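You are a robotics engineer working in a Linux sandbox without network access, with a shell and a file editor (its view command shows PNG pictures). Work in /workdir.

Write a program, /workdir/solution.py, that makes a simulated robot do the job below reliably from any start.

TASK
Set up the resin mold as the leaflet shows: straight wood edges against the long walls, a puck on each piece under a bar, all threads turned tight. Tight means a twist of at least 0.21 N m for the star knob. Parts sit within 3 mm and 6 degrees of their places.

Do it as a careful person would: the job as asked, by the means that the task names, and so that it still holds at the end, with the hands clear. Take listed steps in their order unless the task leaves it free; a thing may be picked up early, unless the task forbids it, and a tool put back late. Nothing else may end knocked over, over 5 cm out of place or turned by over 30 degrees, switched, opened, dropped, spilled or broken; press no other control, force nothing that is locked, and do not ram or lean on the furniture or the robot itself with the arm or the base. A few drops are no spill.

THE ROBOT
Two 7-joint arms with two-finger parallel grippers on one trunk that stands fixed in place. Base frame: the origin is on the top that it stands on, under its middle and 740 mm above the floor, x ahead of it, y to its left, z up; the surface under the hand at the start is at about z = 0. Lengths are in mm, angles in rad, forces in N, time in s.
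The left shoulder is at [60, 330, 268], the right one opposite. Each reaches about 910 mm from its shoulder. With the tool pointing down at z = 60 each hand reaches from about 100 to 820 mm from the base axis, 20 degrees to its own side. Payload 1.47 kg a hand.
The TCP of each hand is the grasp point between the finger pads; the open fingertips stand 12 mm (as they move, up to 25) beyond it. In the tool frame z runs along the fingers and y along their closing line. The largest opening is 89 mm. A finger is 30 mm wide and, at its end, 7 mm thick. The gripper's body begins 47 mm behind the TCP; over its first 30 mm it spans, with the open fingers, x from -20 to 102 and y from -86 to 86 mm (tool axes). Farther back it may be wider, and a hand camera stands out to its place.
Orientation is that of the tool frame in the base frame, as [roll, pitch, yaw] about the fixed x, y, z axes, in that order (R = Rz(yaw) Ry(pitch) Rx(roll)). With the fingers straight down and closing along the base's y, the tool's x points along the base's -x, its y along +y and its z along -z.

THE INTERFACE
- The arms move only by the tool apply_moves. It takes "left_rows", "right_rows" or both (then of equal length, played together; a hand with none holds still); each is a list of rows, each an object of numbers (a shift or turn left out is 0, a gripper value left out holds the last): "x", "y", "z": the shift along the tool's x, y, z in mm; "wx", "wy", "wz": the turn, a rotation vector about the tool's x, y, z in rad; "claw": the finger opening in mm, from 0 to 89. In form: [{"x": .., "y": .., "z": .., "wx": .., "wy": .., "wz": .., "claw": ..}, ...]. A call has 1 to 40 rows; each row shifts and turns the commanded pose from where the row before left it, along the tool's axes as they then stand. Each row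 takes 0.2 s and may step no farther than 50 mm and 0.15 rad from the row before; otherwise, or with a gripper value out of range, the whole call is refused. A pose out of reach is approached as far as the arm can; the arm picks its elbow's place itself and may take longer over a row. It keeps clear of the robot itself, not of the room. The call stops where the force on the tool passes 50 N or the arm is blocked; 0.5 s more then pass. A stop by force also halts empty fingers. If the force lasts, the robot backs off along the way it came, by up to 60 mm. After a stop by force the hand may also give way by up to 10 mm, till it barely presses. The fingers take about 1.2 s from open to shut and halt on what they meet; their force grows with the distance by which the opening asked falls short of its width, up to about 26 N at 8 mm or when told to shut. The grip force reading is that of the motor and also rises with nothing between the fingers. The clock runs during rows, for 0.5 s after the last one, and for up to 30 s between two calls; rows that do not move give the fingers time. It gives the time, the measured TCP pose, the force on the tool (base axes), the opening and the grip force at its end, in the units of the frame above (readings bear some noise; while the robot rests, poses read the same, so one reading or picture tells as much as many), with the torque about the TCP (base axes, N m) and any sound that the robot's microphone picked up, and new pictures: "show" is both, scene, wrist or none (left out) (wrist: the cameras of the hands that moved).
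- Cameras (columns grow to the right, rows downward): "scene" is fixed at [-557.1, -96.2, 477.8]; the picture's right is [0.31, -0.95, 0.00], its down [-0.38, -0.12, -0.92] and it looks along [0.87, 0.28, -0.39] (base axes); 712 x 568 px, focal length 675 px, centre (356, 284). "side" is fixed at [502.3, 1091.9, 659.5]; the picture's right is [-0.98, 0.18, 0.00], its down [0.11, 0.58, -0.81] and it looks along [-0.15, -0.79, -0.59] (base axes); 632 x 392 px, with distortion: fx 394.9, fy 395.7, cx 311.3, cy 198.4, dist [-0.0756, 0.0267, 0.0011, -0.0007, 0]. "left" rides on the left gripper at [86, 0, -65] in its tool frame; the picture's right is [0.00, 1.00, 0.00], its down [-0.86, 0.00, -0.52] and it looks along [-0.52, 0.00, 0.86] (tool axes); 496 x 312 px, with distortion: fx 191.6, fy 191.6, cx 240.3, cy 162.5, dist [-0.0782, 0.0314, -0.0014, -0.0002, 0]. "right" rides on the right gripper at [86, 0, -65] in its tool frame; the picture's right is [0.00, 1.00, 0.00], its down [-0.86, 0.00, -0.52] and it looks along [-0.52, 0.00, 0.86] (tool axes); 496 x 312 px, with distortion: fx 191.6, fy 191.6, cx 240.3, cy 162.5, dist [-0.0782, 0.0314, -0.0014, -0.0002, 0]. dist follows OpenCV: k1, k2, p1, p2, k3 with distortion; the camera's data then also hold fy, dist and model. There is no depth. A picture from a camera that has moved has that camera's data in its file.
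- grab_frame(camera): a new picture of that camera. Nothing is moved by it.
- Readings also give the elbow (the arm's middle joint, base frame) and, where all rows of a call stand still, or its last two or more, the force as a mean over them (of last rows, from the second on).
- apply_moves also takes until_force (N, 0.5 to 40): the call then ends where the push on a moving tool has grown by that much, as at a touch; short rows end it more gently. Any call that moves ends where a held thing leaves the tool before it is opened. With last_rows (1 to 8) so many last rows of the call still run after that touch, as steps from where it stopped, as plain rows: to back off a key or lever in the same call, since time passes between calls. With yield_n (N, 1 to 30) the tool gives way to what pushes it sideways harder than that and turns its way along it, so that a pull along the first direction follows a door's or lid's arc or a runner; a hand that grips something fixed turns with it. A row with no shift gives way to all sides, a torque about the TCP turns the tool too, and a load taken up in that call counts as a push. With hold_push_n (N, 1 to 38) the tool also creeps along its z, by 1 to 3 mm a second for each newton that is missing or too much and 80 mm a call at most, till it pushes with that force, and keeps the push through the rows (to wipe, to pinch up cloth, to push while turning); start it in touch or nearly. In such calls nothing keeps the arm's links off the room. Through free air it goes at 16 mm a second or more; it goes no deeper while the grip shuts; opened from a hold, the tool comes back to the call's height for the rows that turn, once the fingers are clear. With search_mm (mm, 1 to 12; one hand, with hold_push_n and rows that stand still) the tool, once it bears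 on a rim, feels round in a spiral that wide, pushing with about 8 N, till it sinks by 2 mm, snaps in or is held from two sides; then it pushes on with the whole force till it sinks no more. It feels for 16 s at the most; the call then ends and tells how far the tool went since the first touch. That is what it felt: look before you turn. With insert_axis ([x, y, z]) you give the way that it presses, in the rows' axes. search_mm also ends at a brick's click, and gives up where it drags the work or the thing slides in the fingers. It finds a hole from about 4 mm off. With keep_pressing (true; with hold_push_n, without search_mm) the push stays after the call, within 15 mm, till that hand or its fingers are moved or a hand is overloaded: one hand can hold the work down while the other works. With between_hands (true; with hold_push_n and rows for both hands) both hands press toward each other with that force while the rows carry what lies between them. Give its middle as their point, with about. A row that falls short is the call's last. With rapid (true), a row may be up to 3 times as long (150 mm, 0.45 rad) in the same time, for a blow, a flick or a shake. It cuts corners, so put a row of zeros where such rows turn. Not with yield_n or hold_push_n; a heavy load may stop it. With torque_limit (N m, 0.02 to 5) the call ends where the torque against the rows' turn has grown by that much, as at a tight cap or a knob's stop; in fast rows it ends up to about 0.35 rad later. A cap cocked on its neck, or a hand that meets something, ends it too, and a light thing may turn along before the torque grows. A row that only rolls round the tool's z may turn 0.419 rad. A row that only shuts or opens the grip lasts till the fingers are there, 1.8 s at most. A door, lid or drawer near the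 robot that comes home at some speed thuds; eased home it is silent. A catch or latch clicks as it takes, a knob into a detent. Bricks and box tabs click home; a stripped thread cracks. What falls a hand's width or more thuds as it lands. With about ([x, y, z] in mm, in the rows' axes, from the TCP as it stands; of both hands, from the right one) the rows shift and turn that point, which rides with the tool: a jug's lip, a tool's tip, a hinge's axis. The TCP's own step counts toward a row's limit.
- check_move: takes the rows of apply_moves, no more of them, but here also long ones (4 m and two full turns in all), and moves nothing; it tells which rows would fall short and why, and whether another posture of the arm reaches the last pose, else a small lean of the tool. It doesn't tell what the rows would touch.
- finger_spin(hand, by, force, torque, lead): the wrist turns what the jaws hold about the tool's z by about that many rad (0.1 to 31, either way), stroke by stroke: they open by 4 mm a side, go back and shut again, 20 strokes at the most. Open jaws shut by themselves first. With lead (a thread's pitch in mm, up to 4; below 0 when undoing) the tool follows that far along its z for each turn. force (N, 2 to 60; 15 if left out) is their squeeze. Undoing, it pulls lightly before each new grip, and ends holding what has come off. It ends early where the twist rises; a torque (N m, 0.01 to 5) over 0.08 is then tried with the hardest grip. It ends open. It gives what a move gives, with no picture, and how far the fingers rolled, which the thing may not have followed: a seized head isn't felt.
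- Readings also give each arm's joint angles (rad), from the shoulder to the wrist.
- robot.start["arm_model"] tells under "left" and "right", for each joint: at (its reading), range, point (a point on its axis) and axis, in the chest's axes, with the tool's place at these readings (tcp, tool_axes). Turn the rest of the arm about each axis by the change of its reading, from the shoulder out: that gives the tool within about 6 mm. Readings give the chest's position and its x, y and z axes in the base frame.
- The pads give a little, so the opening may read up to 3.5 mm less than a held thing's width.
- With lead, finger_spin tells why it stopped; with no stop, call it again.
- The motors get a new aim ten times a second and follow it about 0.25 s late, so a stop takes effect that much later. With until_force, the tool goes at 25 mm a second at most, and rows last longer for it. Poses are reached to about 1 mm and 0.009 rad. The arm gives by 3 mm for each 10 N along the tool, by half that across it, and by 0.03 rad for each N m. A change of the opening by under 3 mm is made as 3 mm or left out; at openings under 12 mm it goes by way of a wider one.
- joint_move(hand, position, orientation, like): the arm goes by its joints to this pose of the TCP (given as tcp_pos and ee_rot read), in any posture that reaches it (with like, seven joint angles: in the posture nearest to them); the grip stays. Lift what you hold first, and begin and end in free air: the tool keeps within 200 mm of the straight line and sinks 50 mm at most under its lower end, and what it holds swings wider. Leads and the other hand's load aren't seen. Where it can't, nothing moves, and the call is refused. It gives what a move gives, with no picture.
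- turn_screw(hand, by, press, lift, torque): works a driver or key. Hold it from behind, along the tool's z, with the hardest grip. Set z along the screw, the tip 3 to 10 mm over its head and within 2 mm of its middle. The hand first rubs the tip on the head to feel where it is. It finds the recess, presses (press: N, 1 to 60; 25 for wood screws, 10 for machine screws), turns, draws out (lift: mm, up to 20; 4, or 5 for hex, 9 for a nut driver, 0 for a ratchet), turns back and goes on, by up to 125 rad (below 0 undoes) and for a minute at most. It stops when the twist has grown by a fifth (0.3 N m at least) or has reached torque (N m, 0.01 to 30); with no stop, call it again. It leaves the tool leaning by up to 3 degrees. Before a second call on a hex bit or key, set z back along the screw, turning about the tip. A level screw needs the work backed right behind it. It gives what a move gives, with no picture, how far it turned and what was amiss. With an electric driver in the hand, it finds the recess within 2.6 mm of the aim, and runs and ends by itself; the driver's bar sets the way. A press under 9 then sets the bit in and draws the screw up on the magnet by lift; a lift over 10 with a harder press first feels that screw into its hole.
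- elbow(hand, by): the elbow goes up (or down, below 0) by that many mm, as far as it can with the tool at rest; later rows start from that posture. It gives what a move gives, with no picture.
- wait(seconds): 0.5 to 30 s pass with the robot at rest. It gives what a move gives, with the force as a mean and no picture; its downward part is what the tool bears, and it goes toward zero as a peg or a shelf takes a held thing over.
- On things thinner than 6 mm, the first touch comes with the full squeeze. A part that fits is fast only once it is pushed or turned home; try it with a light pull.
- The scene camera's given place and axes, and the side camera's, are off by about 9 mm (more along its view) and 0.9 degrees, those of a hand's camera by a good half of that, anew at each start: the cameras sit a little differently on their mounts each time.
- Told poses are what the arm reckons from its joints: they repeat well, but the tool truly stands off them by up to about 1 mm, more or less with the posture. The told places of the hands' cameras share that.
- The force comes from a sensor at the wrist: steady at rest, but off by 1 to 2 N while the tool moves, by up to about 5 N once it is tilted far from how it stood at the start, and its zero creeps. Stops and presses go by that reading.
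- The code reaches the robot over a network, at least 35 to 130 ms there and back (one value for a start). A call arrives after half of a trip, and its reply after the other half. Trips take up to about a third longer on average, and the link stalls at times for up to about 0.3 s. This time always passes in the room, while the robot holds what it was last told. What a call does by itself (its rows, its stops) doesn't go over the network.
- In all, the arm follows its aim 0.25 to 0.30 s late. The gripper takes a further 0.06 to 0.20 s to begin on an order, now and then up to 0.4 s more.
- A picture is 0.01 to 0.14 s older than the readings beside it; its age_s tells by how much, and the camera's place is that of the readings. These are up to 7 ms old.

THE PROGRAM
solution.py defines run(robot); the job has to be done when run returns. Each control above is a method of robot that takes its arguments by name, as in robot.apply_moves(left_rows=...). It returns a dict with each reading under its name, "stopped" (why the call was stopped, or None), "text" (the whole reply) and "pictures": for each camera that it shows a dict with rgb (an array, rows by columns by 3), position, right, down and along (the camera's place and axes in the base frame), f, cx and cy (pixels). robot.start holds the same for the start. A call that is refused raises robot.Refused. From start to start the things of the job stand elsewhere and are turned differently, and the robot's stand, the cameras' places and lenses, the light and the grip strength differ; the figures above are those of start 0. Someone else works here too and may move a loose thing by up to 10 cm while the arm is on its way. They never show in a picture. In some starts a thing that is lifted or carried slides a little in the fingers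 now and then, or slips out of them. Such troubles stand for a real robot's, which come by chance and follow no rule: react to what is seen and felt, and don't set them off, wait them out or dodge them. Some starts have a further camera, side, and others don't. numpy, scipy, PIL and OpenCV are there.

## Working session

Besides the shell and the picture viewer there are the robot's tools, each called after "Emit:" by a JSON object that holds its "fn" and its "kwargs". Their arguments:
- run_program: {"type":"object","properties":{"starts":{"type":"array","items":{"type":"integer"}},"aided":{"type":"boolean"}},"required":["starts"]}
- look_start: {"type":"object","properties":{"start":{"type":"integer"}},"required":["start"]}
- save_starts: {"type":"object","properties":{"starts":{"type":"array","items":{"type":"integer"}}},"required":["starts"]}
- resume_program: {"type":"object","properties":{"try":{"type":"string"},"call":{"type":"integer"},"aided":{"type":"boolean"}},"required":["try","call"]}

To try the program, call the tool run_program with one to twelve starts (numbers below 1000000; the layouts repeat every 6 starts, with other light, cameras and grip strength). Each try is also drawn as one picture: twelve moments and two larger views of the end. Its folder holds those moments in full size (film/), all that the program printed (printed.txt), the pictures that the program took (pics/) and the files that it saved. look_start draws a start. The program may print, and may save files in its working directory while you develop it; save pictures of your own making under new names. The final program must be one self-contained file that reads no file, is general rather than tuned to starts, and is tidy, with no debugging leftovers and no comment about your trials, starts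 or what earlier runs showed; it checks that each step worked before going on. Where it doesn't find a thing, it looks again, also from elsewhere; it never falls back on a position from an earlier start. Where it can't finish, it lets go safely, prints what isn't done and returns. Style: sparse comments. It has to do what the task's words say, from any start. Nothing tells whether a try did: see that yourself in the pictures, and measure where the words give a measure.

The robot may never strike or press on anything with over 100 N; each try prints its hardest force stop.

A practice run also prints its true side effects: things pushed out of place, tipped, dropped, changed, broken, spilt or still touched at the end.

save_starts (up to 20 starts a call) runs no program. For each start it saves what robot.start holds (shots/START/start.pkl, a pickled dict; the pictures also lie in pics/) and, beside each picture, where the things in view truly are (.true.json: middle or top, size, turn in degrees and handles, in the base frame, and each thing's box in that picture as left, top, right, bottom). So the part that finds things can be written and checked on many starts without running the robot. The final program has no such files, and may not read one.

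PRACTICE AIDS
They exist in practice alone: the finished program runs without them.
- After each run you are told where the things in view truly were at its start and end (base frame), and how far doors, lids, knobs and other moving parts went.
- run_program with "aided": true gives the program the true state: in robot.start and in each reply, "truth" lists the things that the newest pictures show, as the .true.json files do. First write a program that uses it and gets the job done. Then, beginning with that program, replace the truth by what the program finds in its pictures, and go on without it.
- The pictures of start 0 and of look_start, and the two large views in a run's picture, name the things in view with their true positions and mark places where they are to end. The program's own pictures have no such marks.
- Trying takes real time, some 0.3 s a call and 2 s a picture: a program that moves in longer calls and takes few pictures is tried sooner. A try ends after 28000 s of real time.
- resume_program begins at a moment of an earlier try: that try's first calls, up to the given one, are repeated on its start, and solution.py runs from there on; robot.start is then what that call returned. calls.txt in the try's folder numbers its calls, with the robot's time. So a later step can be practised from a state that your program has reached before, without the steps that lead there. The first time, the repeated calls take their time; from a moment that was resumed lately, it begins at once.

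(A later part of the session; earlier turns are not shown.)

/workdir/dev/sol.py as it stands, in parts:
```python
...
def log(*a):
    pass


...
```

Emit:
{"fn": "run_program", "kwargs": {"starts": [62,63,64,65,66,67,68,69,70,71,72,73]}}

```text
start 62: the program ran to its end; ended at 1571 s after 630 calls; force stops 0; side effects: none; picture: runs/028_start62/film.png
truly, at the start (base frame, mm): mold base middle [371.0, 217.0, 40.0], turned -137.0 degrees; long wall middle [525.0, 508.0, 20.0], turned -150.0 degrees; long wall middle [598.0, 484.0, 20.0], turned -134.0 degrees; cross wall middle [554.0, 381.0, 20.0], turned -46.0 degrees; cross wall middle [629.0, 331.0, 20.0], turned -54.0 degrees; cross wall middle [706.0, 505.0, 20.0], turned -49.0 degrees; walnut piece middle [137.0, 189.0, 12.0], turned -133.0 degrees; red puck middle [297.0, -109.0, 8.0], turned -169.0 degrees; walnut piece middle [33.0, 186.0, 12.0], turned -120.0 degrees; red puck middle [106.0, -127.0, 8.0], turned -166.0 degrees; maple piece middle [187.0, 61.0, 12.0], turned -134.0 degrees; red puck middle [272.0, -153.0, 8.0], turned -133.0 degrees; maple piece middle [83.0, -69.0, 12.0], turned -132.0 degrees; red puck middle [189.0, -144.0, 8.0], turned -160.0 degrees; clamp bar middle [247.0, -8.0, 5.0], turned -47.0 degrees; clamp bar middle [273.0, -42.0, 5.0], turned -45.0 degrees
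truly, at the end (base frame, mm): mold base middle [371.0, 217.0, 40.0], turned -137.0 degrees; long wall middle [417.0, 168.0, 35.0], turned 43.0 degrees; long wall middle [325.0, 268.0, 35.0], turned -138.0 degrees; cross wall middle [454.0, 294.0, 35.0], turned 43.0 degrees; cross wall middle [372.0, 218.0, 35.0], turned -137.0 degrees; cross wall middle [288.0, 142.0, 35.0], turned -137.0 degrees; walnut piece middle [303.0, 207.0, 27.0], turned -138.0 degrees; red puck middle [303.0, 209.0, 47.0], turned -6.0 degrees; walnut piece middle [387.0, 283.0, 27.0], turned -138.0 degrees; red puck middle [440.0, 226.0, 47.0], turned -3.0 degrees; maple piece middle [437.0, 228.0, 27.0], turned 43.0 degrees; red puck middle [357.0, 151.0, 47.0], turned -121.0 degrees; maple piece middle [355.0, 151.0, 27.0], turned 43.0 degrees; red puck middle [385.0, 285.0, 47.0], turned -23.0 degrees; clamp bar middle [330.0, 180.0, 60.0], turned 43.0 degrees; clamp bar middle [412.0, 255.0, 60.0], turned 43.0 degrees
Trying again: the right hand does not get down to the walnut piece
Trying again: the walnut piece is not where it was
The mold is set up.
calls 630 time 1571

start 63: the program ran to its end; ended at 835 s after 185 calls; force stops 0; side effects: none; picture: runs/028_start63/film.png
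truly, at the start (base frame, mm): mold base middle [440.0, -156.0, 40.0], turned -40.0 degrees; long wall middle [119.0, -5.0, 20.0], turned -50.0 degrees; long wall middle [159.0, 48.0, 20.0], turned -49.0 degrees; cross wall middle [271.0, 5.0, 20.0], turned 45.0 degrees; cross wall middle [267.0, 59.0, 20.0], turned 42.0 degrees; cross wall middle [159.0, 116.0, 20.0], turned 50.0 degrees; walnut piece middle [432.0, -466.0, 12.0], turned -46.0 degrees; red puck middle [804.0, -346.0, 8.0], turned -61.0 degrees; walnut piece middle [616.0, -542.0, 12.0], turned -7.0 degrees; red puck middle [785.0, -500.0, 8.0], turned -17.0 degrees; maple piece middle [563.0, -375.0, 12.0], turned -45.0 degrees; red puck middle [730.0, -431.0, 8.0], turned -10.0 degrees; maple piece middle [664.0, -462.0, 12.0], turned -49.0 degrees; red puck middle [868.0, -420.0, 8.0], turned -33.0 degrees; clamp bar middle [647.0, -344.0, 5.0], turned 35.0 degrees; clamp bar middle [691.0, -285.0, 5.0], turned 48.0 degrees
truly, at the end (base frame, mm): mold base middle [440.0, -156.0, 40.0], turned -40.0 degrees; long wall middle [119.0, -5.0, 20.0], turned -50.0 degrees; long wall middle [159.0, 48.0, 20.0], turned -49.0 degrees; cross wall middle [271.0, 5.0, 20.0], turned 45.0 degrees; cross wall middle [267.0, 59.0, 20.0], turned 42.0 degrees; cross wall middle [159.0, 116.0, 20.0], turned 50.0 degrees; walnut piece middle [432.0, -466.0, 12.0], turned -46.0 degrees; red puck middle [804.0, -346.0, 8.0], turned -61.0 degrees; walnut piece middle [616.0, -542.0, 12.0], turned -7.0 degrees; red puck middle [785.0, -500.0, 8.0], turned -17.0 degrees; maple piece middle [563.0, -375.0, 12.0], turned -45.0 degrees; red puck middle [730.0, -431.0, 8.0], turned -10.0 degrees; maple piece middle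 [664.0, -462.0, 12.0], turned -49.0 degrees; red puck middle [868.0, -420.0, 8.0], turned -33.0 degrees; clamp bar middle [647.0, -344.0, 5.0], turned 35.0 degrees; clamp bar middle [691.0, -285.0, 5.0], turned 48.0 degrees
Trying again: the right arm finds no free way
Trying again: the right arm finds no free way
Trying again: the right arm finds no free way
Trying again: the right arm finds no free way
Trying again: the right arm finds no free way
Trying again: the right arm finds no free way
Trying again: the right arm finds no free way
Trying again: the right arm finds no free way
Trying again: the right arm finds no free way
Trying again: the right arm finds no free way
Trying again: the left arm finds no free way
Trying again: the left arm finds no free way
Trying again: the left arm finds no free way
Trying again: the left arm finds no free way
Trying again: the left arm finds no free way
Trying again: the left arm finds no free way
Stopped: a long wall could not be fitted
Not done: 2 x long wall, 3 x cross wall, 2 x walnut piece, 2 x maple piece, 4 x puck, 2 x clamp bar, 4 x star knob
calls 185 time 835

start 64: the program ran to its end; ended at 1522 s after 641 calls; force stops 0; side effects: none; picture: runs/028_start64/film.png
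truly, at the start (base frame, mm): mold base middle [374.0, 197.0, 40.0], turned -134.0 degrees; long wall middle [498.0, 518.0, 20.0], turned -154.0 degrees; long wall middle [590.0, 477.0, 20.0], turned -133.0 degrees; cross wall middle [556.0, 374.0, 20.0], turned -43.0 degrees; cross wall middle [655.0, 332.0, 20.0], turned -60.0 degrees; cross wall middle [744.0, 455.0, 20.0], turned -61.0 degrees; walnut piece middle [143.0, 178.0, 12.0], turned -155.0 degrees; red puck middle [203.0, -180.0, 8.0], turned -119.0 degrees; walnut piece middle [24.0, 116.0, 12.0], turned -137.0 degrees; red puck middle [26.0, -94.0, 8.0], turned -157.0 degrees; maple piece middle [213.0, 59.0, 12.0], turned -134.0 degrees; red puck middle [324.0, -125.0, 8.0], turned -111.0 degrees; maple piece middle [101.0, -29.0, 12.0], turned -133.0 degrees; red puck middle [77.0, -146.0, 8.0], turned -106.0 degrees; clamp bar middle [229.0, -12.0, 5.0], turned -36.0 degrees; clamp bar middle [280.0, -64.0, 5.0], turned -44.0 degrees
truly, at the end (base frame, mm): mold base middle [371.0, 195.0, 40.0], turned -136.0 degrees; long wall middle [324.0, 243.0, 35.0], turned -136.0 degrees; long wall middle [419.0, 146.0, 35.0], turned 44.0 degrees; cross wall middle [452.0, 273.0, 35.0], turned -136.0 degrees; cross wall middle [372.0, 194.0, 35.0], turned -135.0 degrees; cross wall middle [291.0, 116.0, 35.0], turned -136.0 degrees; walnut piece middle [305.0, 182.0, 27.0], turned -136.0 degrees; red puck middle [440.0, 205.0, 47.0], turned -75.0 degrees; walnut piece middle [385.0, 260.0, 27.0], turned -136.0 degrees; red puck middle [384.0, 262.0, 47.0], turned -173.0 degrees; maple piece middle [437.0, 207.0, 27.0], turned 44.0 degrees; red puck middle [303.0, 184.0, 47.0], turned 53.0 degrees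; maple piece middle [357.0, 128.0, 27.0], turned 44.0 degrees; red puck middle [360.0, 127.0, 47.0], turned -123.0 degrees; clamp bar middle [411.0, 235.0, 60.0], turned 44.0 degrees; clamp bar middle [332.0, 155.0, 60.0], turned -136.0 degrees
Trying again: the cross wall slipped out
The mold is set up.
calls 641 time 1522

start 65: the program ran to its end; ended at 833 s after 401 calls; force stops 0; side effects: none; picture: runs/028_start65/film.png
truly, at the start (base frame, mm): mold base middle [380.0, 162.0, 40.0], turned -133.0 degrees; long wall middle [518.0, 485.0, 20.0], turned -118.0 degrees; long wall middle [581.0, 412.0, 20.0], turned -137.0 degrees; cross wall middle [567.0, 301.0, 20.0], turned -37.0 degrees; cross wall middle [579.0, 166.0, 20.0], turned -57.0 degrees; cross wall middle [694.0, 309.0, 20.0], turned -62.0 degrees; walnut piece middle [81.0, 147.0, 12.0], turned -117.0 degrees; red puck middle [161.0, -155.0, 8.0], turned -140.0 degrees; walnut piece middle [146.0, 39.0, 12.0], turned -147.0 degrees; red puck middle [96.0, -212.0, 8.0], turned -113.0 degrees; maple piece middle [224.0, 13.0, 12.0], turned -142.0 degrees; red puck middle [263.0, -261.0, 8.0], turned -102.0 degrees; maple piece middle [77.0, -117.0, 12.0], turned -120.0 degrees; red puck middle [206.0, -283.0, 8.0], turned -113.0 degrees; clamp bar middle [242.0, -68.0, 5.0], turned -37.0 degrees; clamp bar middle [346.0, -83.0, 5.0], turned -50.0 degrees
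truly, at the end (base frame, mm): mold base middle [381.0, 163.0, 40.0], turned -132.0 degrees; long wall middle [431.0, 117.0, 35.0], turned 47.0 degrees; long wall middle [330.0, 210.0, 35.0], turned -132.0 degrees; cross wall middle [554.0, 303.0, 6.0], turned 28.0 degrees; cross wall middle [456.0, 246.0, 35.0], turned 47.0 degrees; cross wall middle [694.0, 309.0, 20.0], turned -62.0 degrees; walnut piece middle [81.0, 147.0, 12.0], turned -117.0 degrees; red puck middle [161.0, -155.0, 8.0], turned -140.0 degrees; walnut piece middle [146.0, 39.0, 12.0], turned -147.0 degrees; red puck middle [96.0, -212.0, 8.0], turned -113.0 degrees; maple piece middle [224.0, 13.0, 12.0], turned -142.0 degrees; red puck middle [263.0, -261.0, 8.0], turned -102.0 degrees; maple piece middle [77.0, -117.0, 12.0], turned -120.0 degrees; red puck middle [206.0, -283.0, 8.0], turned -113.0 degrees; clamp bar middle [242.0, -68.0, 5.0], turned -37.0 degrees; clamp bar middle [346.0, -83.0, 5.0], turned -50.0 degrees
Trying again: the cross wall slipped out
Trying again: the left arm did not arrive: stopped in row 10 (left hand): the force on the tool changed by as much as was asked; the commanded pose now lies on the row's line, as far along as the tool got
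Trying again: the cross wall was not gripped
Trying again: no hand can bring a cross wall to its place
Trying again: the cross wall was not gripped
Trying again: no hand can bring a cross wall to its place
Trying again: the cross wall was not gripped
Trying again: no hand can bring a cross wall to its place
Trying again: the cross wall was not gripped
Trying again: no hand can bring a cross wall to its place
Trying again: the cross wall was not gripped
Trying again: no hand can bring a cross wall to its place
Trying again: the cross wall was not gripped
Trying again: the cross wall was not gripped
Trying again: the cross wall was not gripped
Trying again: the cross wall was not gripped
Trying again: the cross wall was not gripped
Trying again: the cross wall was not gripped
Trying again: no hand can bring a cross wall to its place
Stopped: a cross wall could not be fitted
Not done: 2 x cross wall, 2 x walnut piece, 2 x maple piece, 4 x puck, 2 x clamp bar, 4 x star knob
calls 401 time 833

start 66: the program ran to its end; ended at 1826 s after 785 calls; force stops 0; side effects: none; picture: runs/028_start66/film.png
truly, at the start (base frame, mm): mold base middle [388.0, 201.0, 40.0], turned -129.0 degrees; long wall middle [524.0, 534.0, 20.0], turned -112.0 degrees; long wall middle [573.0, 452.0, 20.0], turned -135.0 degrees; cross wall middle [576.0, 360.0, 20.0], turned -60.0 degrees; cross wall middle [615.0, 318.0, 20.0], turned -57.0 degrees; cross wall middle [772.0, 396.0, 20.0], turned -14.0 degrees; walnut piece middle [139.0, 281.0, 12.0], turned -133.0 degrees; red puck middle [289.0, -127.0, 8.0], turned -123.0 degrees; walnut piece middle [80.0, 147.0, 12.0], turned -121.0 degrees; red puck middle [46.0, -141.0, 8.0], turned -111.0 degrees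; maple piece middle [186.0, 60.0, 12.0], turned -142.0 degrees; red puck middle [228.0, -180.0, 8.0], turned -121.0 degrees; maple piece middle [89.0, -43.0, 12.0], turned -138.0 degrees; red puck middle [306.0, -202.0, 8.0], turned -142.0 degrees; clamp bar middle [237.0, -8.0, 5.0], turned -51.0 degrees; clamp bar middle [273.0, -42.0, 5.0], turned -45.0 degrees
truly, at the end (base frame, mm): mold base middle [389.0, 202.0, 40.0], turned -129.0 degrees; long wall middle [442.0, 159.0, 35.0], turned 51.0 degrees; long wall middle [336.0, 244.0, 35.0], turned -129.0 degrees; cross wall middle [459.0, 289.0, 35.0], turned -129.0 degrees; cross wall middle [389.0, 201.0, 35.0], turned -129.0 degrees; cross wall middle [319.0, 113.0, 35.0], turned -129.0 degrees; walnut piece middle [395.0, 268.0, 27.0], turned -129.0 degrees; red puck middle [392.0, 271.0, 47.0], turned 46.0 degrees; walnut piece middle [323.0, 181.0, 27.0], turned -129.0 degrees; red puck middle [455.0, 220.0, 47.0], turned 30.0 degrees; maple piece middle [453.0, 222.0, 27.0], turned 51.0 degrees; red puck middle [323.0, 184.0, 47.0], turned 111.0 degrees; maple piece middle [382.0, 133.0, 27.0], turned 51.0 degrees; red puck middle [386.0, 133.0, 47.0], turned -61.0 degrees; clamp bar middle [424.0, 245.0, 60.0], turned -129.0 degrees; clamp bar middle [354.0, 157.0, 60.0], turned -129.0 degrees
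Trying again: the long wall slipped out
Trying again: the walnut piece slipped out
Trying again: the walnut piece slipped out
The mold is set up.
calls 785 time 1826

start 67: the program ran to its end; ended at 1467 s after 592 calls; force stops 0; side effects: none; picture: runs/028_start67/film.png
truly, at the start (base frame, mm): mold base middle [384.0, 144.0, 40.0], turned -139.0 degrees; long wall middle [470.0, 461.0, 20.0], turned -103.0 degrees; long wall middle [576.0, 396.0, 20.0], turned -131.0 degrees; cross wall middle [567.0, 288.0, 20.0], turned -31.0 degrees; cross wall middle [611.0, 233.0, 20.0], turned -38.0 degrees; cross wall middle [765.0, 348.0, 20.0], turned -21.0 degrees; walnut piece middle [92.0, 153.0, 12.0], turned -150.0 degrees; red puck middle [253.0, -223.0, 8.0], turned -141.0 degrees; walnut piece middle [143.0, 53.0, 12.0], turned -167.0 degrees; red puck middle [114.0, -189.0, 8.0], turned -150.0 degrees; maple piece middle [200.0, -10.0, 12.0], turned -134.0 degrees; red puck middle [328.0, -230.0, 8.0], turned -121.0 degrees; maple piece middle [69.0, -112.0, 12.0], turned -131.0 degrees; red puck middle [136.0, -280.0, 8.0], turned -151.0 degrees; clamp bar middle [227.0, -69.0, 5.0], turned -45.0 degrees; clamp bar middle [262.0, -118.0, 5.0], turned -47.0 degrees
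truly, at the end (base frame, mm): mold base middle [384.0, 145.0, 40.0], turned -139.0 degrees; long wall middle [339.0, 197.0, 35.0], turned -139.0 degrees; long wall middle [429.0, 95.0, 35.0], turned 42.0 degrees; cross wall middle [384.0, 145.0, 35.0], turned -139.0 degrees; cross wall middle [300.0, 71.0, 35.0], turned -139.0 degrees; cross wall middle [468.0, 220.0, 35.0], turned -139.0 degrees; walnut piece middle [317.0, 137.0, 27.0], turned -139.0 degrees; red puck middle [452.0, 153.0, 47.0], turned -129.0 degrees; walnut piece middle [401.0, 211.0, 27.0], turned -139.0 degrees; red puck middle [369.0, 78.0, 47.0], turned -139.0 degrees; maple piece middle [366.0, 80.0, 27.0], turned 41.0 degrees; red puck middle [399.0, 213.0, 47.0], turned 40.0 degrees; maple piece middle [450.0, 154.0, 27.0], turned 42.0 degrees; red puck middle [315.0, 139.0, 47.0], turned 130.0 degrees; clamp bar middle [426.0, 182.0, 60.0], turned 41.0 degrees; clamp bar middle [342.0, 108.0, 60.0], turned 41.0 degrees
The mold is set up.
calls 592 time 1467

start 68: the program ran to its end; ended at 1496 s after 655 calls; force stops 0; side effects: none; picture: runs/028_start68/film.png
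truly, at the start (base frame, mm): mold base middle [371.0, 217.0, 40.0], turned -137.0 degrees; long wall middle [525.0, 508.0, 20.0], turned -150.0 degrees; long wall middle [598.0, 484.0, 20.0], turned -134.0 degrees; cross wall middle [554.0, 381.0, 20.0], turned -46.0 degrees; cross wall middle [629.0, 331.0, 20.0], turned -54.0 degrees; cross wall middle [706.0, 505.0, 20.0], turned -49.0 degrees; walnut piece middle [137.0, 189.0, 12.0], turned -133.0 degrees; red puck middle [297.0, -109.0, 8.0], turned -169.0 degrees; walnut piece middle [33.0, 186.0, 12.0], turned -120.0 degrees; red puck middle [106.0, -127.0, 8.0], turned -166.0 degrees; maple piece middle [187.0, 61.0, 12.0], turned -134.0 degrees; red puck middle [272.0, -153.0, 8.0], turned -133.0 degrees; maple piece middle [83.0, -69.0, 12.0], turned -132.0 degrees; red puck middle [189.0, -144.0, 8.0], turned -160.0 degrees; clamp bar middle [247.0, -8.0, 5.0], turned -47.0 degrees; clamp bar middle [273.0, -42.0, 5.0], turned -45.0 degrees
truly, at the end (base frame, mm): mold base middle [371.0, 217.0, 40.0], turned -137.0 degrees; long wall middle [325.0, 267.0, 35.0], turned -138.0 degrees; long wall middle [417.0, 167.0, 35.0], turned 43.0 degrees; cross wall middle [454.0, 293.0, 35.0], turned 43.0 degrees; cross wall middle [371.0, 217.0, 35.0], turned 43.0 degrees; cross wall middle [288.0, 140.0, 35.0], turned -137.0 degrees; walnut piece middle [386.0, 281.0, 27.0], turned -138.0 degrees; red puck middle [302.0, 209.0, 47.0], turned -7.0 degrees; walnut piece middle [303.0, 206.0, 27.0], turned -138.0 degrees; red puck middle [439.0, 226.0, 47.0], turned -2.0 degrees; maple piece middle [437.0, 227.0, 27.0], turned 43.0 degrees; red puck middle [358.0, 148.0, 47.0], turned -150.0 degrees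; maple piece middle [354.0, 151.0, 27.0], turned 43.0 degrees; red puck middle [384.0, 285.0, 47.0], turned 93.0 degrees; clamp bar middle [413.0, 255.0, 60.0], turned 43.0 degrees; clamp bar middle [330.0, 178.0, 60.0], turned 42.0 degrees
Trying again: the right hand does not get down to the walnut piece
Trying again: the right arm finds no free way
The mold is set up.
calls 655 time 1496

start 69: the program did not end by itself; ended at 662 s after 346 calls; force stops 0; side effects: river puck is still touched; picture: runs/028_start69/film.png
truly, at the start (base frame, mm): mold base middle [440.0, -156.0, 40.0], turned -40.0 degrees; long wall middle [119.0, -5.0, 20.0], turned -50.0 degrees; long wall middle [159.0, 48.0, 20.0], turned -49.0 degrees; cross wall middle [271.0, 5.0, 20.0], turned 45.0 degrees; cross wall middle [267.0, 59.0, 20.0], turned 42.0 degrees; cross wall middle [159.0, 116.0, 20.0], turned 50.0 degrees; walnut piece middle [432.0, -466.0, 12.0], turned -46.0 degrees; red puck middle [804.0, -346.0, 8.0], turned -61.0 degrees; walnut piece middle [616.0, -542.0, 12.0], turned -7.0 degrees; red puck middle [785.0, -500.0, 8.0], turned -17.0 degrees; maple piece middle [563.0, -375.0, 12.0], turned -45.0 degrees; red puck middle [730.0, -431.0, 8.0], turned -10.0 degrees; maple piece middle [664.0, -462.0, 12.0], turned -49.0 degrees; red puck middle [868.0, -420.0, 8.0], turned -33.0 degrees; clamp bar middle [647.0, -344.0, 5.0], turned 35.0 degrees; clamp bar middle [691.0, -285.0, 5.0], turned 48.0 degrees
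truly, at the end (base frame, mm): mold base middle [440.0, -156.0, 40.0], turned -40.0 degrees; long wall middle [395.0, -207.0, 35.0], turned -41.0 degrees; long wall middle [483.0, -104.0, 35.0], turned 140.0 degrees; cross wall middle [525.0, -228.0, 35.0], turned -40.0 degrees; cross wall middle [440.0, -155.0, 35.0], turned -40.0 degrees; cross wall middle [354.0, -83.0, 35.0], turned 139.0 degrees; walnut piece middle [373.0, -148.0, 27.0], turned -41.0 degrees; red puck middle [508.0, -161.0, 47.0], turned -11.0 degrees; walnut piece middle [459.0, -221.0, 27.0], turned -41.0 degrees; red puck middle [455.0, -222.0, 47.0], turned -147.0 degrees; maple piece middle [421.0, -91.0, 27.0], turned 140.0 degrees; red puck middle [424.0, -88.0, 47.0], turned 40.0 degrees; maple piece middle [507.0, -164.0, 27.0], turned 140.0 degrees; red puck middle [867.0, -421.0, 114.0], turned -33.0 degrees; clamp bar middle [647.0, -344.0, 5.0], turned 35.0 degrees; clamp bar middle [691.0, -285.0, 5.0], turned 48.0 degrees

start 70: the program ran to its end; ended at 1519 s after 620 calls; force stops 0; side effects: none; picture: runs/028_start70/film.png
truly, at the start (base frame, mm): mold base middle [374.0, 197.0, 40.0], turned -134.0 degrees; long wall middle [498.0, 518.0, 20.0], turned -154.0 degrees; long wall middle [590.0, 477.0, 20.0], turned -133.0 degrees; cross wall middle [556.0, 374.0, 20.0], turned -43.0 degrees; cross wall middle [655.0, 332.0, 20.0], turned -60.0 degrees; cross wall middle [744.0, 455.0, 20.0], turned -61.0 degrees; walnut piece middle [143.0, 178.0, 12.0], turned -155.0 degrees; red puck middle [203.0, -180.0, 8.0], turned -119.0 degrees; walnut piece middle [24.0, 116.0, 12.0], turned -137.0 degrees; red puck middle [26.0, -94.0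, 8.0], turned -157.0 degrees; maple piece middle [213.0, 59.0, 12.0], turned -134.0 degrees; red puck middle [324.0, -125.0, 8.0], turned -111.0 degrees; maple piece middle [101.0, -29.0, 12.0], turned -133.0 degrees; red puck middle [77.0, -146.0, 8.0], turned -106.0 degrees; clamp bar middle [229.0, -12.0, 5.0], turned -36.0 degrees; clamp bar middle [280.0, -64.0, 5.0], turned -44.0 degrees
truly, at the end (base frame, mm): mold base middle [372.0, 196.0, 40.0], turned -133.0 degrees; long wall middle [321.0, 243.0, 35.0], turned -133.0 degrees; long wall middle [421.0, 149.0, 35.0], turned 47.0 degrees; cross wall middle [448.0, 278.0, 35.0], turned -133.0 degrees; cross wall middle [372.0, 195.0, 35.0], turned -134.0 degrees; cross wall middle [294.0, 114.0, 35.0], turned -133.0 degrees; walnut piece middle [305.0, 180.0, 27.0], turned -134.0 degrees; red puck middle [381.0, 265.0, 47.0], turned 77.0 degrees; walnut piece middle [383.0, 261.0, 27.0], turned -134.0 degrees; red puck middle [304.0, 183.0, 47.0], turned -171.0 degrees; maple piece middle [359.0, 128.0, 27.0], turned 47.0 degrees; red puck middle [439.0, 209.0, 47.0], turned -124.0 degrees; maple piece middle [436.0, 211.0, 27.0], turned 47.0 degrees; red puck middle [363.0, 127.0, 47.0], turned -149.0 degrees; clamp bar middle [410.0, 237.0, 60.0], turned 47.0 degrees; clamp bar middle [334.0, 155.0, 60.0], turned -133.0 degrees
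The mold is set up.
calls 620 time 1519

start 71: the simulator could not run this start; take another

start 72: the program ran to its end; ended at 718 s after 296 calls; force stops 0; side effects: none; picture: runs/028_start72/film.png
truly, at the start (base frame, mm): mold base middle [388.0, 201.0, 40.0], turned -129.0 degrees; long wall middle [524.0, 534.0, 20.0], turned -112.0 degrees; long wall middle [573.0, 452.0, 20.0], turned -135.0 degrees; cross wall middle [576.0, 360.0, 20.0], turned -60.0 degrees; cross wall middle [615.0, 318.0, 20.0], turned -57.0 degrees; cross wall middle [772.0, 396.0, 20.0], turned -14.0 degrees; walnut piece middle [139.0, 281.0, 12.0], turned -133.0 degrees; red puck middle [289.0, -127.0, 8.0], turned -123.0 degrees; walnut piece middle [80.0, 147.0, 12.0], turned -121.0 degrees; red puck middle [46.0, -141.0, 8.0], turned -111.0 degrees; maple piece middle [186.0, 60.0, 12.0], turned -142.0 degrees; red puck middle [228.0, -180.0, 8.0], turned -121.0 degrees; maple piece middle [89.0, -43.0, 12.0], turned -138.0 degrees; red puck middle [306.0, -202.0, 8.0], turned -142.0 degrees; clamp bar middle [237.0, -8.0, 5.0], turned -51.0 degrees; clamp bar middle [273.0, -42.0, 5.0], turned -45.0 degrees
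truly, at the end (base frame, mm): mold base middle [389.0, 201.0, 40.0], turned -129.0 degrees; long wall middle [442.0, 159.0, 35.0], turned 52.0 degrees; long wall middle [336.0, 244.0, 35.0], turned -129.0 degrees; cross wall middle [459.0, 289.0, 35.0], turned -129.0 degrees; cross wall middle [390.0, 201.0, 35.0], turned -129.0 degrees; cross wall middle [319.0, 113.0, 35.0], turned -129.0 degrees; walnut piece middle [-53.0, 131.0, 12.0], turned -149.0 degrees; red puck middle [289.0, -127.0, 8.0], turned -123.0 degrees; walnut piece middle [324.0, 180.0, 27.0], turned -129.0 degrees; red puck middle [46.0, -141.0, 8.0], turned -111.0 degrees; maple piece middle [186.0, 60.0, 12.0], turned -142.0 degrees; red puck middle [228.0, -180.0, 8.0], turned -121.0 degrees; maple piece middle [89.0, -43.0, 12.0], turned -138.0 degrees; red puck middle [306.0, -202.0, 8.0], turned -142.0 degrees; clamp bar middle [237.0, -8.0, 5.0], turned -51.0 degrees; clamp bar middle [273.0, -42.0, 5.0], turned -45.0 degrees
Trying again: the right arm cannot go on: it found no way there; nothing moved
Trying again: the right arm cannot go on: it found no way there; nothing moved
Trying again: the right arm cannot go on: it found no way there; nothing moved
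Trying again: the right arm cannot go on: it found no way there; nothing moved
Trying again: the right arm cannot go on: it found no way there; nothing moved
Trying again: the right arm cannot go on: it found no way there; nothing moved
Trying again: the right arm cannot go on: it found no way there; nothing moved
Trying again: the right arm cannot go on: it found no way there; nothing moved
Trying again: the right arm cannot go on: it found no way there; nothing moved
Trying again: the right arm cannot go on: it found no way there; nothing moved
Trying again: the right arm cannot go on: it found no way there; nothing moved
Trying again: the right arm cannot go on: it found no way there; nothing moved
Stopped: a walnut piece could not be fitted
Not done: 1 x walnut piece, 2 x maple piece, 4 x puck, 2 x clamp bar, 4 x star knob
calls 296 time 689

start 73: the program ran to its end; ended at 1570 s after 609 calls; force stops 0; side effects: none; picture: runs/028_start73/film.png
truly, at the start (base frame, mm): mold base middle [384.0, 144.0, 40.0], turned -139.0 degrees; long wall middle [470.0, 461.0, 20.0], turned -103.0 degrees; long wall middle [576.0, 396.0, 20.0], turned -131.0 degrees; cross wall middle [567.0, 288.0, 20.0], turned -31.0 degrees; cross wall middle [611.0, 233.0, 20.0], turned -38.0 degrees; cross wall middle [765.0, 348.0, 20.0], turned -21.0 degrees; walnut piece middle [92.0, 153.0, 12.0], turned -150.0 degrees; red puck middle [253.0, -223.0, 8.0], turned -141.0 degrees; walnut piece middle [143.0, 53.0, 12.0], turned -167.0 degrees; red puck middle [114.0, -189.0, 8.0], turned -150.0 degrees; maple piece middle [200.0, -10.0, 12.0], turned -134.0 degrees; red puck middle [328.0, -230.0, 8.0], turned -121.0 degrees; maple piece middle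 [69.0, -112.0, 12.0], turned -131.0 degrees; red puck middle [136.0, -280.0, 8.0], turned -151.0 degrees; clamp bar middle [227.0, -69.0, 5.0], turned -45.0 degrees; clamp bar middle [262.0, -118.0, 5.0], turned -47.0 degrees
truly, at the end (base frame, mm): mold base middle [385.0, 144.0, 40.0], turned -139.0 degrees; long wall middle [340.0, 196.0, 35.0], turned -139.0 degrees; long wall middle [431.0, 94.0, 35.0], turned 42.0 degrees; cross wall middle [386.0, 144.0, 35.0], turned -139.0 degrees; cross wall middle [470.0, 219.0, 35.0], turned -138.0 degrees; cross wall middle [301.0, 70.0, 35.0], turned 42.0 degrees; walnut piece middle [318.0, 136.0, 27.0], turned -139.0 degrees; red puck middle [371.0, 77.0, 47.0], turned -129.0 degrees; walnut piece middle [403.0, 209.0, 27.0], turned -139.0 degrees; red puck middle [454.0, 151.0, 47.0], turned -139.0 degrees; maple piece middle [367.0, 79.0, 27.0], turned 41.0 degrees; red puck middle [400.0, 212.0, 47.0], turned 40.0 degrees; maple piece middle [451.0, 153.0, 27.0], turned 42.0 degrees; red puck middle [318.0, 138.0, 47.0], turned 131.0 degrees; clamp bar middle [428.0, 181.0, 60.0], turned 41.0 degrees; clamp bar middle [344.0, 107.0, 60.0], turned 42.0 degrees
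The mold is set up.
calls 609 time 1570
```

```bash
cd /workdir; ls runs/028_start69 runs/028_start71 2>&1 | head -30 | tr '\n' ' '; echo; tail -5 runs/028_start69/printed.txt; tail -4 runs/028_start69/log.txt | cut -c1-200; tail -3 runs/028_start69/trace.txt | cut -c1-250; tail -3 runs/028_start69/calls.txt; echo; grep -v "star knob'" runs/028_start63/log.txt | head -12 | cut -c1-200; echo; grep -E "plan|trouble|walnut" runs/028_start72/log.txt | grep -v "star knob'" | head -14 | cut -c1-200
```

```text
runs/028_start69: calls.txt film film.png log.txt pics printed.txt solution.py state109.pkl state129.pkl state149.pkl state169.pkl state180.pkl state200.pkl state211.pkl state231.pkl state242.pkl state262.pkl state273.pkl state293.pkl state314.pkl state335.pkl state50.pkl state69.pkl state89.pkl trace.txt  runs/028_start71: log.txt pics 
c335 p90 free z [-0.3 -0.5 -0.6|-0 -3 0]
c335 p90 left at [-0.4 -0.4 0.0|0 0 0] 23 [1 1 0]
c335 p90 @
c335 p90 puck right [868 -420] -> [371 -150] slot 2.10 3.50 2.90 [-0.15 1.14 0.05 1.05 0.05 0.44 -0.18] [1.71 0.75 -1.21 2.09 0.49 1.33 2.44]
344 t=655.9 apply_moves right {'right_rows': 11, 'until_force': 6} real=5.0 p=[856.1, -420.9, 32.2] F=[-0.3, -0.5, -0.2] T=[0.08, -0.07, 0.05] w=36.0 g=0.0 q=[-0.15, 1.14, 0.04, 1.04, 0.06, 0.45, -0.19]
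345 t=658.3 apply_moves right {'right_rows': 2} real=7.1 p=[856.1, -420.4, 32.4] F=[-0.3, -0.5, -0.4] T=[0.08, -0.08, 0.04] w=24.8 g=28.0 q=[-0.15, 1.14, 0.05, 1.04, 0.06, 0.45, -0.19]
346 t=661.8 apply_moves right {'right_rows': 7} real=43.9 p=[854.8, -421.3, 137.9] F=[-0.1, -0.7, -0.5] T=[0.11, -0.06, 0.06] w=24.8 g=28.0 q=[-0.15, 0.96, 0.04, 1.06, 0.06, 0.61, -0.17]
344 655.9 s apply_moves
345 658.3 s apply_moves
346 661.8 s apply_moves

c44 p17 @
c44 p17 long wall right [160 49] -> [396 -207] slot 0.00 1.50 1.60 [1.32 0.11 -0.01 2.54 0 0.5 2.18] [0.25 -0.03 0.1 2.65 0.01 0.52 1.05]
c45 p17 trouble the right arm finds no free way
c50 p19 mold 1.88 [306, 306] [-0.0 0.1 0.0|0 0 0]
c56 p22 @
c56 p22 long wall right [160 49] -> [396 -207] slot 0.00 1.90 1.60 [0.51 0.16 0.78 2.53 -0.23 0.51 2.34] [0.25 -0.03 0.1 2.65 0.01 0.52 1.05]
c57 p22 trouble the right arm finds no free way
c62 p24 mold 1.81 [293, 293] [-0.2 -0.2 0.0|0 0 -1]
c66 p26 @
c66 p26 long wall right [160 49] -> [484 -103] slot 0.00 2.40 1.60 [2.13 0.16 -0.79 2.53 0.23 0.51 2.01] [0.44 0.3 0.05 2.2 -0.02 0.64 -1.93]
c67 p26 trouble the right arm finds no free way
c72 p28 mold 1.81 [293, 293] [0.0 0.1 0.0|0 0 0]

c147 p47 walnut piece right [81 147] -> [339 170] slot 0.50 2.80 2.90 [0.47 0.67 1.09 2.21 -0.87 0.8 1.12] [0.95 0.53 0.13 1.87 -0.09 0.75 0.24]
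c181 p54 push plan 3.39 right [139.7 281.6] [-66.56 -71.93] [0.86 0.39 0.52 1.99 0.48 0.6 1.7]
c193 p56 walnut piece right [62 222] -> [-50 130] spot 2.20 3.00 2.90 [0.94 0.63 0.82 2.03 -1.15 0.85 -1.2] [-0.06 -0.66 2.07 2.29 0.43 0.54 -1.93]
c224 p60 walnut piece right [-54 130] -> [409 255] slot 1.00 3.00 3.10 [-0.07 -0.72 2.02 2.25 0.68 0.63 0.97] [1.01 0.71 0.04 1.64 -0.12 0.54 0.24]
c228 p60 trouble the right arm cannot go on: it found no way there; nothing moved
c236 p61 trouble the right arm cannot go on: it found no way there; nothing moved
c242 p62 trouble the right arm cannot go on: it found no way there; nothing moved
c248 p63 trouble the right arm cannot go on: it found no way there; nothing moved
c254 p64 trouble the right arm cannot go on: it found no way there; nothing moved
c260 p65 trouble the right arm cannot go on: it found no way there; nothing moved
c266 p66 trouble the right arm cannot go on: it found no way there; nothing moved
c272 p67 trouble the right arm cannot go on: it found no way there; nothing moved
c278 p68 trouble the right arm cannot go on: it found no way there; nothing moved
c284 p69 trouble the right arm cannot go on: it found no way there; nothing moved
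```

```bash
cd /workdir; python tools/stats.py 028; for s in 62 64 65 66 67 68 69 70 72 73; do echo "== $s"; grep -E "trouble|misfit|spot|push plan" runs/028_start$s/log.txt | cut -c1-100 | head -9; done
```

```text
long wall 22 tries [(1, 15), (7, 3), (3, 2), (2, 1), (6, 1)] left [-0.4  0.3  1.3] z [-1.1 -0.2  0.9] x [-0.9 -0.2  2. ] y [-0.6 -0.1  0.3] yaw 7.0 n 231.0
cross wall 31 tries [(1, 28), (2, 1), (4, 1), (3, 1)] left [-0.8 -0.   0.7] z [-1.5 -1.1 -0.1] x [0. 0. 0.] y [-0.8  0.   0.7] yaw 8.0 n 81.0
walnut 39 tries [(1, 37), (3, 2)] left [-1.3  0.2  7.6] z [-1.   0.2  2.7] x [-1.   0.   4.3] y [-1.5  0.3 18.4] yaw 38.0 n 35.0
maple 36 tries [(1, 36)] left [-0.8  0.3  0.8] z [-1.5  0.5  2.1] x [-4.  -0.7  0.8] y [-0.7  9.  18.2] yaw 11.0 n 74.0
puck 37 tries [(1, 37)] left [-0.6  0.1  1.5] z [-2.  -0.2  1.6] x [-1.5 -0.2  0.4] y [-1.1  0.3  1.6] yaw 0.0 n 12.0
clamp bar 16 tries [(1, 16)] left [-0.3  0.1  2.2] z [-0.4  0.2  1.2] x [-0.7  0.2  0.8] y [-0.5  0.1  0.5] yaw 4.0 n 161.0
star knob 30 tries [(1, 28), (4, 2)] left [-1.3 -0.3  1.1] z [-0.9  0.6  1.1] x [-0.7  0.2  1. ] y [-0.8 -0.1  0.7] yaw 0.0 n 21.0
== 62
c165 p49 trouble the right hand does not get down to the walnut piece
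c185 p54 trouble the walnut piece is not where it was
c294 p78 maple piece left [83 -69] -> [130 40] spot 5.00 3.00 2.50 [0.83 0.08 0.33 2.7 1.57 0.64 -2.
== 64
c106 p35 trouble the cross wall slipped out
c277 p75 maple piece right [100 -30] -> [130 70] spot 2.20 2.20 1.90 [0.63 0.16 0.66 2.49 0.09 0.84 
== 65
c138 p41 trouble the cross wall slipped out
c164 p49 push plan -4.26 left [555.9 312.4] [81.13 54.97] [-0.1 0.13 -0.01 2.22 0.5 0.68 1.68]
c171 p50 trouble the left arm did not arrive: stopped in row 10 (left hand): the force on the tool c
c189 p56 trouble the cross wall was not gripped
c197 p59 trouble no hand can bring a cross wall to its place
c212 p64 trouble the cross wall was not gripped
c220 p67 trouble no hand can bring a cross wall to its place
c235 p72 trouble the cross wall was not gripped
c243 p75 trouble no hand can bring a cross wall to its place
== 66
c63 p20 trouble the long wall slipped out
c243 p62 trouble the walnut piece slipped out
c292 p74 push plan 4.87 right [139 282.1] [-66.35 -72.12] [1.09 0.38 0.31 1.92 0.29 0.7 1.9]
c306 p76 walnut piece right [66 231] -> [70 160] spot 4.00 3.50 2.80 [0.86 0.85 1.09 2 -1.48 1.21 -0
c342 p83 trouble the walnut piece slipped out
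c416 p100 maple piece right [90 -44] -> [160 70] spot 3.40 1.50 2.30 [1.09 0.11 0.19 2.52 0.22 0.83 
c535 p126 misfit 1.85
== 67
c347 p87 puck left [136 -280] -> [190 40] spot 3.70 4.10 1.60 [1.37 0.67 -0.04 1.73 0.56 0.72 1.44] 
== 68
c179 p52 trouble the right hand does not get down to the walnut piece
c236 p64 trouble the right arm finds no free way
c278 p75 misfit 2.19
c320 p84 maple piece left [84 -71] -> [130 40] spot 5.00 2.40 2.50 [0.82 0.08 0.34 2.7 1.57 0.64 -2.
== 69
== 70
c254 p67 maple piece right [100 -29] -> [130 70] spot 2.20 2.20 1.90 [0.63 0.16 0.66 2.49 0.09 0.84 
c559 p123 star knob left [288 385] -> [220 40] spot 1.40 1.80 1.60 [-0.32 -0.07 0.02 2.75 0.11 0.81 
== 72
c181 p54 push plan 3.39 right [139.7 281.6] [-66.56 -71.93] [0.86 0.39 0.52 1.99 0.48 0.6 1.7]
c193 p56 walnut piece right [62 222] -> [-50 130] spot 2.20 3.00 2.90 [0.94 0.63 0.82 2.03 -1.15 0.8
c228 p60 trouble the right arm cannot go on: it found no way there; nothing moved
c236 p61 trouble the right arm cannot go on: it found no way there; nothing moved
c242 p62 trouble the right arm cannot go on: it found no way there; nothing moved
c248 p63 trouble the right arm cannot go on: it found no way there; nothing moved
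c254 p64 trouble the right arm cannot go on: it found no way there; nothing moved
c260 p65 trouble the right arm cannot go on: it found no way there; nothing moved
c266 p66 trouble the right arm cannot go on: it found no way there; nothing moved
== 73
c348 p89 puck left [136 -280] -> [190 40] spot 3.70 4.20 1.70 [1.37 0.67 -0.04 1.73 0.56 0.72 1.44] 
```

```bash
cd /workdir; free -m; df -h /workdir /tmp | cat; cat /sys/fs/cgroup/memory.max /sys/fs/cgroup/memory.peak 2>/dev/null; cat /sys/fs/cgroup/memory.events 2>/dev/null | tr '\n' ' '; du -sh runs; ls -la --time-style=full-iso runs/028_start69/{trace.txt,state50.pkl,film.png} runs/028_start71/* runs/028_start70/{state*.pkl,film.png} runs/028_start68/film.png| cut -c24-120 | sort -k2,3 | sed -n '1,4p;10,20p'; grep -o "real=[0-9.]*" runs/028_start69/trace.txt | tail -30 | tr '\n' ' '; cat runs/028_start71/log.txt | tail -3 | cut -c1-200
```

```text
               total        used        free      shared  buff/cache   available
Mem:            3984         371        2850          13         990        3613
Swap:              0           0           0
Filesystem      Size  Used Avail Use% Mounted on
/dev/vda        252G   12G   70G  15% /
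/dev/vda        252G   12G   70G  15% /
7.1G	runs



t        0 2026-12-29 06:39:08.470083562 +0000 runs/028_start71/printed.txt
t    272 1970-01-01 00:00:00.000000000 +0000 042_right.json
t    272 1970-01-01 00:00:00.000000000 +0000 570_left.json
t    272 1970-01-01 00:00:00.000000000 +0000 585_left.json
t    273 1970-01-01 00:00:00.000000000 +0000 032_left.json
t    273 1970-01-01 00:00:00.000000000 +0000 396_left.json
t    273 1970-01-01 00:00:00.000000000 +0000 455_left.json
t    273 1970-01-01 00:00:00.000000000 +0000 573_left.json
t    274 1970-01-01 00:00:00.000000000 +0000 000_side.json
t    274 1970-01-01 00:00:00.000000000 +0000 024_left.json
t    274 1970-01-01 00:00:00.000000000 +0000 030_left.json
t    274 1970-01-01 00:00:00.000000000 +0000 037_left.json
real=1.1 real=1.4 real=0.3 real=1.1 real=0.9 real=2.2 real=1.4 real=2.2 real=3.1 real=2.8 real=1.4 real=0.2 real=3.5 real=1.2 real=2.2 real=4.9 real=1.9 real=1.3 real=1.0 real=3.2 real=2.1 real=1.7 real=1.1 real=3.4 real=0.1 real=1.1 real=3.1 real=5.0 real=7.1 real=43.9 c558 p127 free z [0.3 -0.2 0.6|0 6 -0]
c558 p127 left at [0.1 -0.6 0.0|0 0 0] 29 [1 1 0]
c558 p127 @
```

```bash
cd /workdir; dmesg 2>/dev/null | grep -i -E "oom|killed" | tail -5 | cut -c1-250; tail -2 runs/028_start71/trace.txt | cut -c1-120; grep -E "trouble|misfit" runs/028_start71/log.txt | cut -c1-120; for s in 68 69 70 71 72 73; do stat -c "%y %n" runs/028_start$s/state*.pkl | sort | sed -n '1p;$p' | cut -c12-19,36-; done; rm -rf runs/00[0-9]_*/film runs/01[0-9]_*/film; cd dev; /usr/bin/time -v env OMP_NUM_THREADS=1 python -u p3.py -1 3 2>&1 | grep -E "Maximum res|Elapsed|^[0-9]" | head
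```

```text
557 t=1257.6 apply_moves left {'left_rows': 5} real=1.6 p=[392.6, 75.3, 136.1] F=[-0.3, 0.2, 0.0] T=[-0.05, -0.05, -0.02
558 t=1258.6 apply_moves left {'left_rows': 1, 'show': 'wrist'} real=1.3 p=[392.6, 75.2, 135.6] F=[-0.4, 0.2, 0.0] T=[-0
c370 p92 misfit 2.06
06:43:39 runs/028_start68/state48.pkl
07:41:16 runs/028_start68/state613.pkl
06:43:18 runs/028_start69/state50.pkl
06:53:38 runs/028_start69/state335.pkl
06:44:11 runs/028_start70/state53.pkl
07:42:06 runs/028_start70/state579.pkl
06:43:56 runs/028_start71/state49.pkl
07:28:45 runs/028_start71/state558.pkl
06:43:21 runs/028_start72/state47.pkl
06:50:02 runs/028_start72/state224.pkl
06:44:47 runs/028_start73/state48.pkl
07:41:00 runs/028_start73/state565.pkl
```

```bash
cd /workdir; for a in "64 106" "65 138" "66 63" "66 243" "66 342"; do set -- $a; echo "== $a"; sed -n "$(($2-1)),$2p" runs/028_start$1/trace.txt | sed 's/real=[0-9.]* //; s/ T=\[[^]]*\]//; s/ q=\[[^]]*\]//; s/ like=\[[^]]*\]//' | cut -c1-420; done; grep -h held runs/028*/log.txt | awk '{gsub(/[\[\]|]/," "); if ($17>1.3*$10+3) print FILENAME,$0}' | head -30
```

```text
== 64 106
105 t=236.1 apply_moves left {'left_rows': 2} p=[554.1, 373.3, 42.4] F=[0.2, 0.4, -0.4] w=11.9 g=28.4
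106 t=237.9 apply_moves left {'left_rows': 7} p=[554.4, 373.0, 123.6] F=[0.1, 0.6, -0.5] w=0.0 g=22.0 STOP stopped in row 7 (left hand): the held thing left the tool; the commanded pose is now the measured one
== 65 138
137 t=276.3 apply_moves left {'left_rows': 6} p=[566.3, 301.3, 147.9] F=[0.5, 0.0, -1.1] w=11.9 g=28.1
138 t=277.7 joint_move left {} p=[525.8, 251.1, 153.8] F=[-0.2, -3.1, -0.1] w=0.0 g=22.2 STOP stopped (left hand): the held thing left the tool; the commanded pose is now the measured one
== 66 63
62 t=185.4 apply_moves left {'left_rows': 2} p=[525.0, 534.6, 42.2] F=[-0.3, 0.2, -0.3] w=19.9 g=28.1
63 t=187.4 apply_moves left {'left_rows': 7} p=[525.0, 534.8, 147.2] F=[0.0, 0.1, -0.2] w=0.0 g=21.1 STOP stopped in row 7 (left hand): the held thing left the tool; the commanded pose is now the measured one
== 66 243
242 t=479.9 apply_moves right {'right_rows': 2} p=[69.5, 129.6, 35.2] F=[0.0, 1.1, 0.6] w=41.2 g=27.4
243 t=481.6 apply_moves right {'right_rows': 6} p=[69.0, 128.9, 139.4] F=[0.2, 0.9, 0.5] w=18.5 g=1.2 STOP stopped in row 6 (right hand): the held thing left the tool; the commanded pose is now the measured one
== 66 342
341 t=671.3 apply_moves right {'right_rows': 2} p=[73.8, 151.8, 38.2] F=[-0.2, 1.0, 0.5] w=41.2 g=27.7
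342 t=673.0 apply_moves right {'right_rows': 6} p=[75.1, 151.0, 113.7] F=[-0.2, 0.9, 0.2] w=10.9 g=1.9 STOP stopped in row 5 (right hand): the held thing left the tool; the commanded pose is now the measured one
- c207 p60 held  -0.7 0.1 0.0 -0 -0 -1  42  -1.0 0.2 -2.3 -0 -49 2  76
- c422 p107 held  -0.6 -0.0 0.1 0 0 0  8  -1.4 0.0 0.6 0 0 0  16
- c68 p26 held  0.2 0.2 -0.1 -0 0 -2  71  -1.2 -0.2 -3.6 0 7 -5  134
- c170 p52 held  0.6 0.2 -0.1 -0 0 1  20  -0.3 -0.3 -5.8 1 15 -4  50
- c413 p104 held  -0.3 0.0 0.0 0 0 0  6  -0.9 -0.1 1.0 0 0 0  11
- c473 p119 held  -0.1 -0.0 0.0 0 0 0  4  1.2 -0.2 4.3 0 0 0  29
- c572 p132 held  0.0 -0.0 -0.0 0 0 0  6  -1.1 0.1 4.2 0 0 0  23
- c115 p34 held  -0.1 0.3 -0.1 -0 0 -2  51  1.0 -0.3 -4.0 1 -9 1  113
- c320 p79 held  -0.0 -0.0 0.0 0 -0 -0  2  8.5 -0.1 12.7 -0 119 0  28
- c325 p80 held  -0.0 -0.0 0.0 0 -0 -0  0  -0.9 0.1 -6.9 0 -18 -1  61
- c668 p154 held  -0.2 -0.2 0.1 0 0 0  13  0.7 -0.2 1.4 0 0 0  21
- c363 p90 held  -0.6 0.0 0.5 0 0 0  9  -1.2 0.1 0.8 0 0 0  23
- c205 p58 held  -0.1 -0.5 0.2 0 0 1  35  -3.9 -0.9 -2.3 1 30 4  64
- c213 p60 held  -0.0 0.0 0.0 -0 -0 0  1  1.1 0.0 -0.6 -0 16 0  5
- c218 p61 held  0.0 0.0 0.0 -0 0 0  4  2.0 -0.1 -2.2 0 27 1  21
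- c301 p80 held  0.1 0.0 0.0 0 0 0  40  -1.2 -0.2 -0.1 0 34 -1  85
- c384 p98 held  0.0 0.0 -0.0 0 0 0  0  0.9 -0.1 -2.2 0 0 0  16
- c546 p133 held  -0.6 -0.1 0.2 0 0 0  18  0.8 -0.3 2.0 0 0 0  32
- c141 p45 held  0.3 -0.1 -0.0 0 0 -0  19  -0.8 0.1 -4.5 -0 15 1  45
- c254 p71 held  -0.6 0.2 0.1 -0 0 -1  30  -2.0 0.3 -2.5 -0 108 5  82
- c362 p90 held  -0.5 -0.1 0.1 0 0 0  3  -1.2 0.0 0.4 0 0 0  15
- c98 p35 held  -0.1 -0.4 0.0 0 0 -2  22  -1.6 -0.4 0.0 1 2 -4  34
- c118 p40 held  -0.0 -0.4 -0.0 0 0 -2  22  -1.7 -0.3 0.3 1 4 -4  35
- c142 p46 held  -0.2 0.0 0.0 -0 0 -0  28  -0.9 0.0 -0.5 -0 -12 -0  40
- c162 p50 held  -0.0 0.2 -0.0 -0 0 1  40  -3.5 1.3 2.6 -2 15 -1  87
- c161 p49 held  0.6 0.1 0.2 -0 1 0  50  0.0 0.3 2.4 -1 9 -1  69
- c263 p70 held  -0.8 0.3 0.1 -0 -0 -0  26  -2.3 0.0 -2.6 -0 118 -2  88
- c495 p119 held  -0.6 0.2 0.2 0 0 0  22  0.4 0.5 1.6 0 0 0  32
```

```bash
cd /workdir; cat > tools/slides.py <<'E'
import sys,glob,re
num=lambda s:[float(x) for x in re.findall(r'-?\d+\.?\d*',s)]
for f in sorted(sum([glob.glob(f'/workdir/runs/{a}*/log.txt') for a in sys.argv[1:]],[])):
    kind=None; n=0; out=[]
    for l in open(f):
        c,p,t=l.strip().split(' ',2)
        m=re.match(r'(long wall|cross wall|walnut|maple|puck|clamp bar|star knob).* (slot|spot) ',t)
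        if m: kind=m[1].split()[0]; n+=1; first=True
        elif t.startswith('held') and first:
            v=num(t); first=False
            if v[13]>1.3*v[6]+3 and (v[7]**2+v[9]**2>4 or abs(v[11])>30): out.append(f'{n}:{kind}({v[7]:.0f},{v[9]:.0f})')
        elif 'slipped' in t: out.append(f'{n}:{kind} DROP')
        elif 'not where' in t or 'base was' in t: out.append(f'{n}:MOVED {t.split()[2]}')
    print(f.split('/')[3][4:],n,*out)
E
python tools/slides.py 021 023 028
```

```text
start54 8 6:MOVED walnut
start55 9 9:maple(-2,-1)
start56 11 10:maple DROP
start57 20 9:MOVED maple 12:puck(-2,-2)
start58 20
start59 22 15:puck(-2,-1)
start60 6 5:cross(2,-1)
start61 12 8:maple(-2,1)
start62 22 7:MOVED walnut 8:walnut(-1,-2)
start63 16
start64 21 1:long(-1,-4) 3:cross DROP 6:cross(-0,-6) 18:star(1,4) 20:star(-1,4)
start65 15 3:cross DROP
start66 25 1:long DROP 3:long(1,-4) 7:walnut DROP 9:walnut(8,13) 10:walnut DROP
start67 20
start68 22 7:walnut(-4,-2) 10:maple(-1,-0) 13:puck(1,-2) 20:star(1,2)
start69 13 5:cross(-1,-4) 9:maple(-2,-2)
start70 21
start71 18
start72 8 6:walnut(-4,3)
start73 20 6:walnut(0,2) 9:maple(-2,-3)
```

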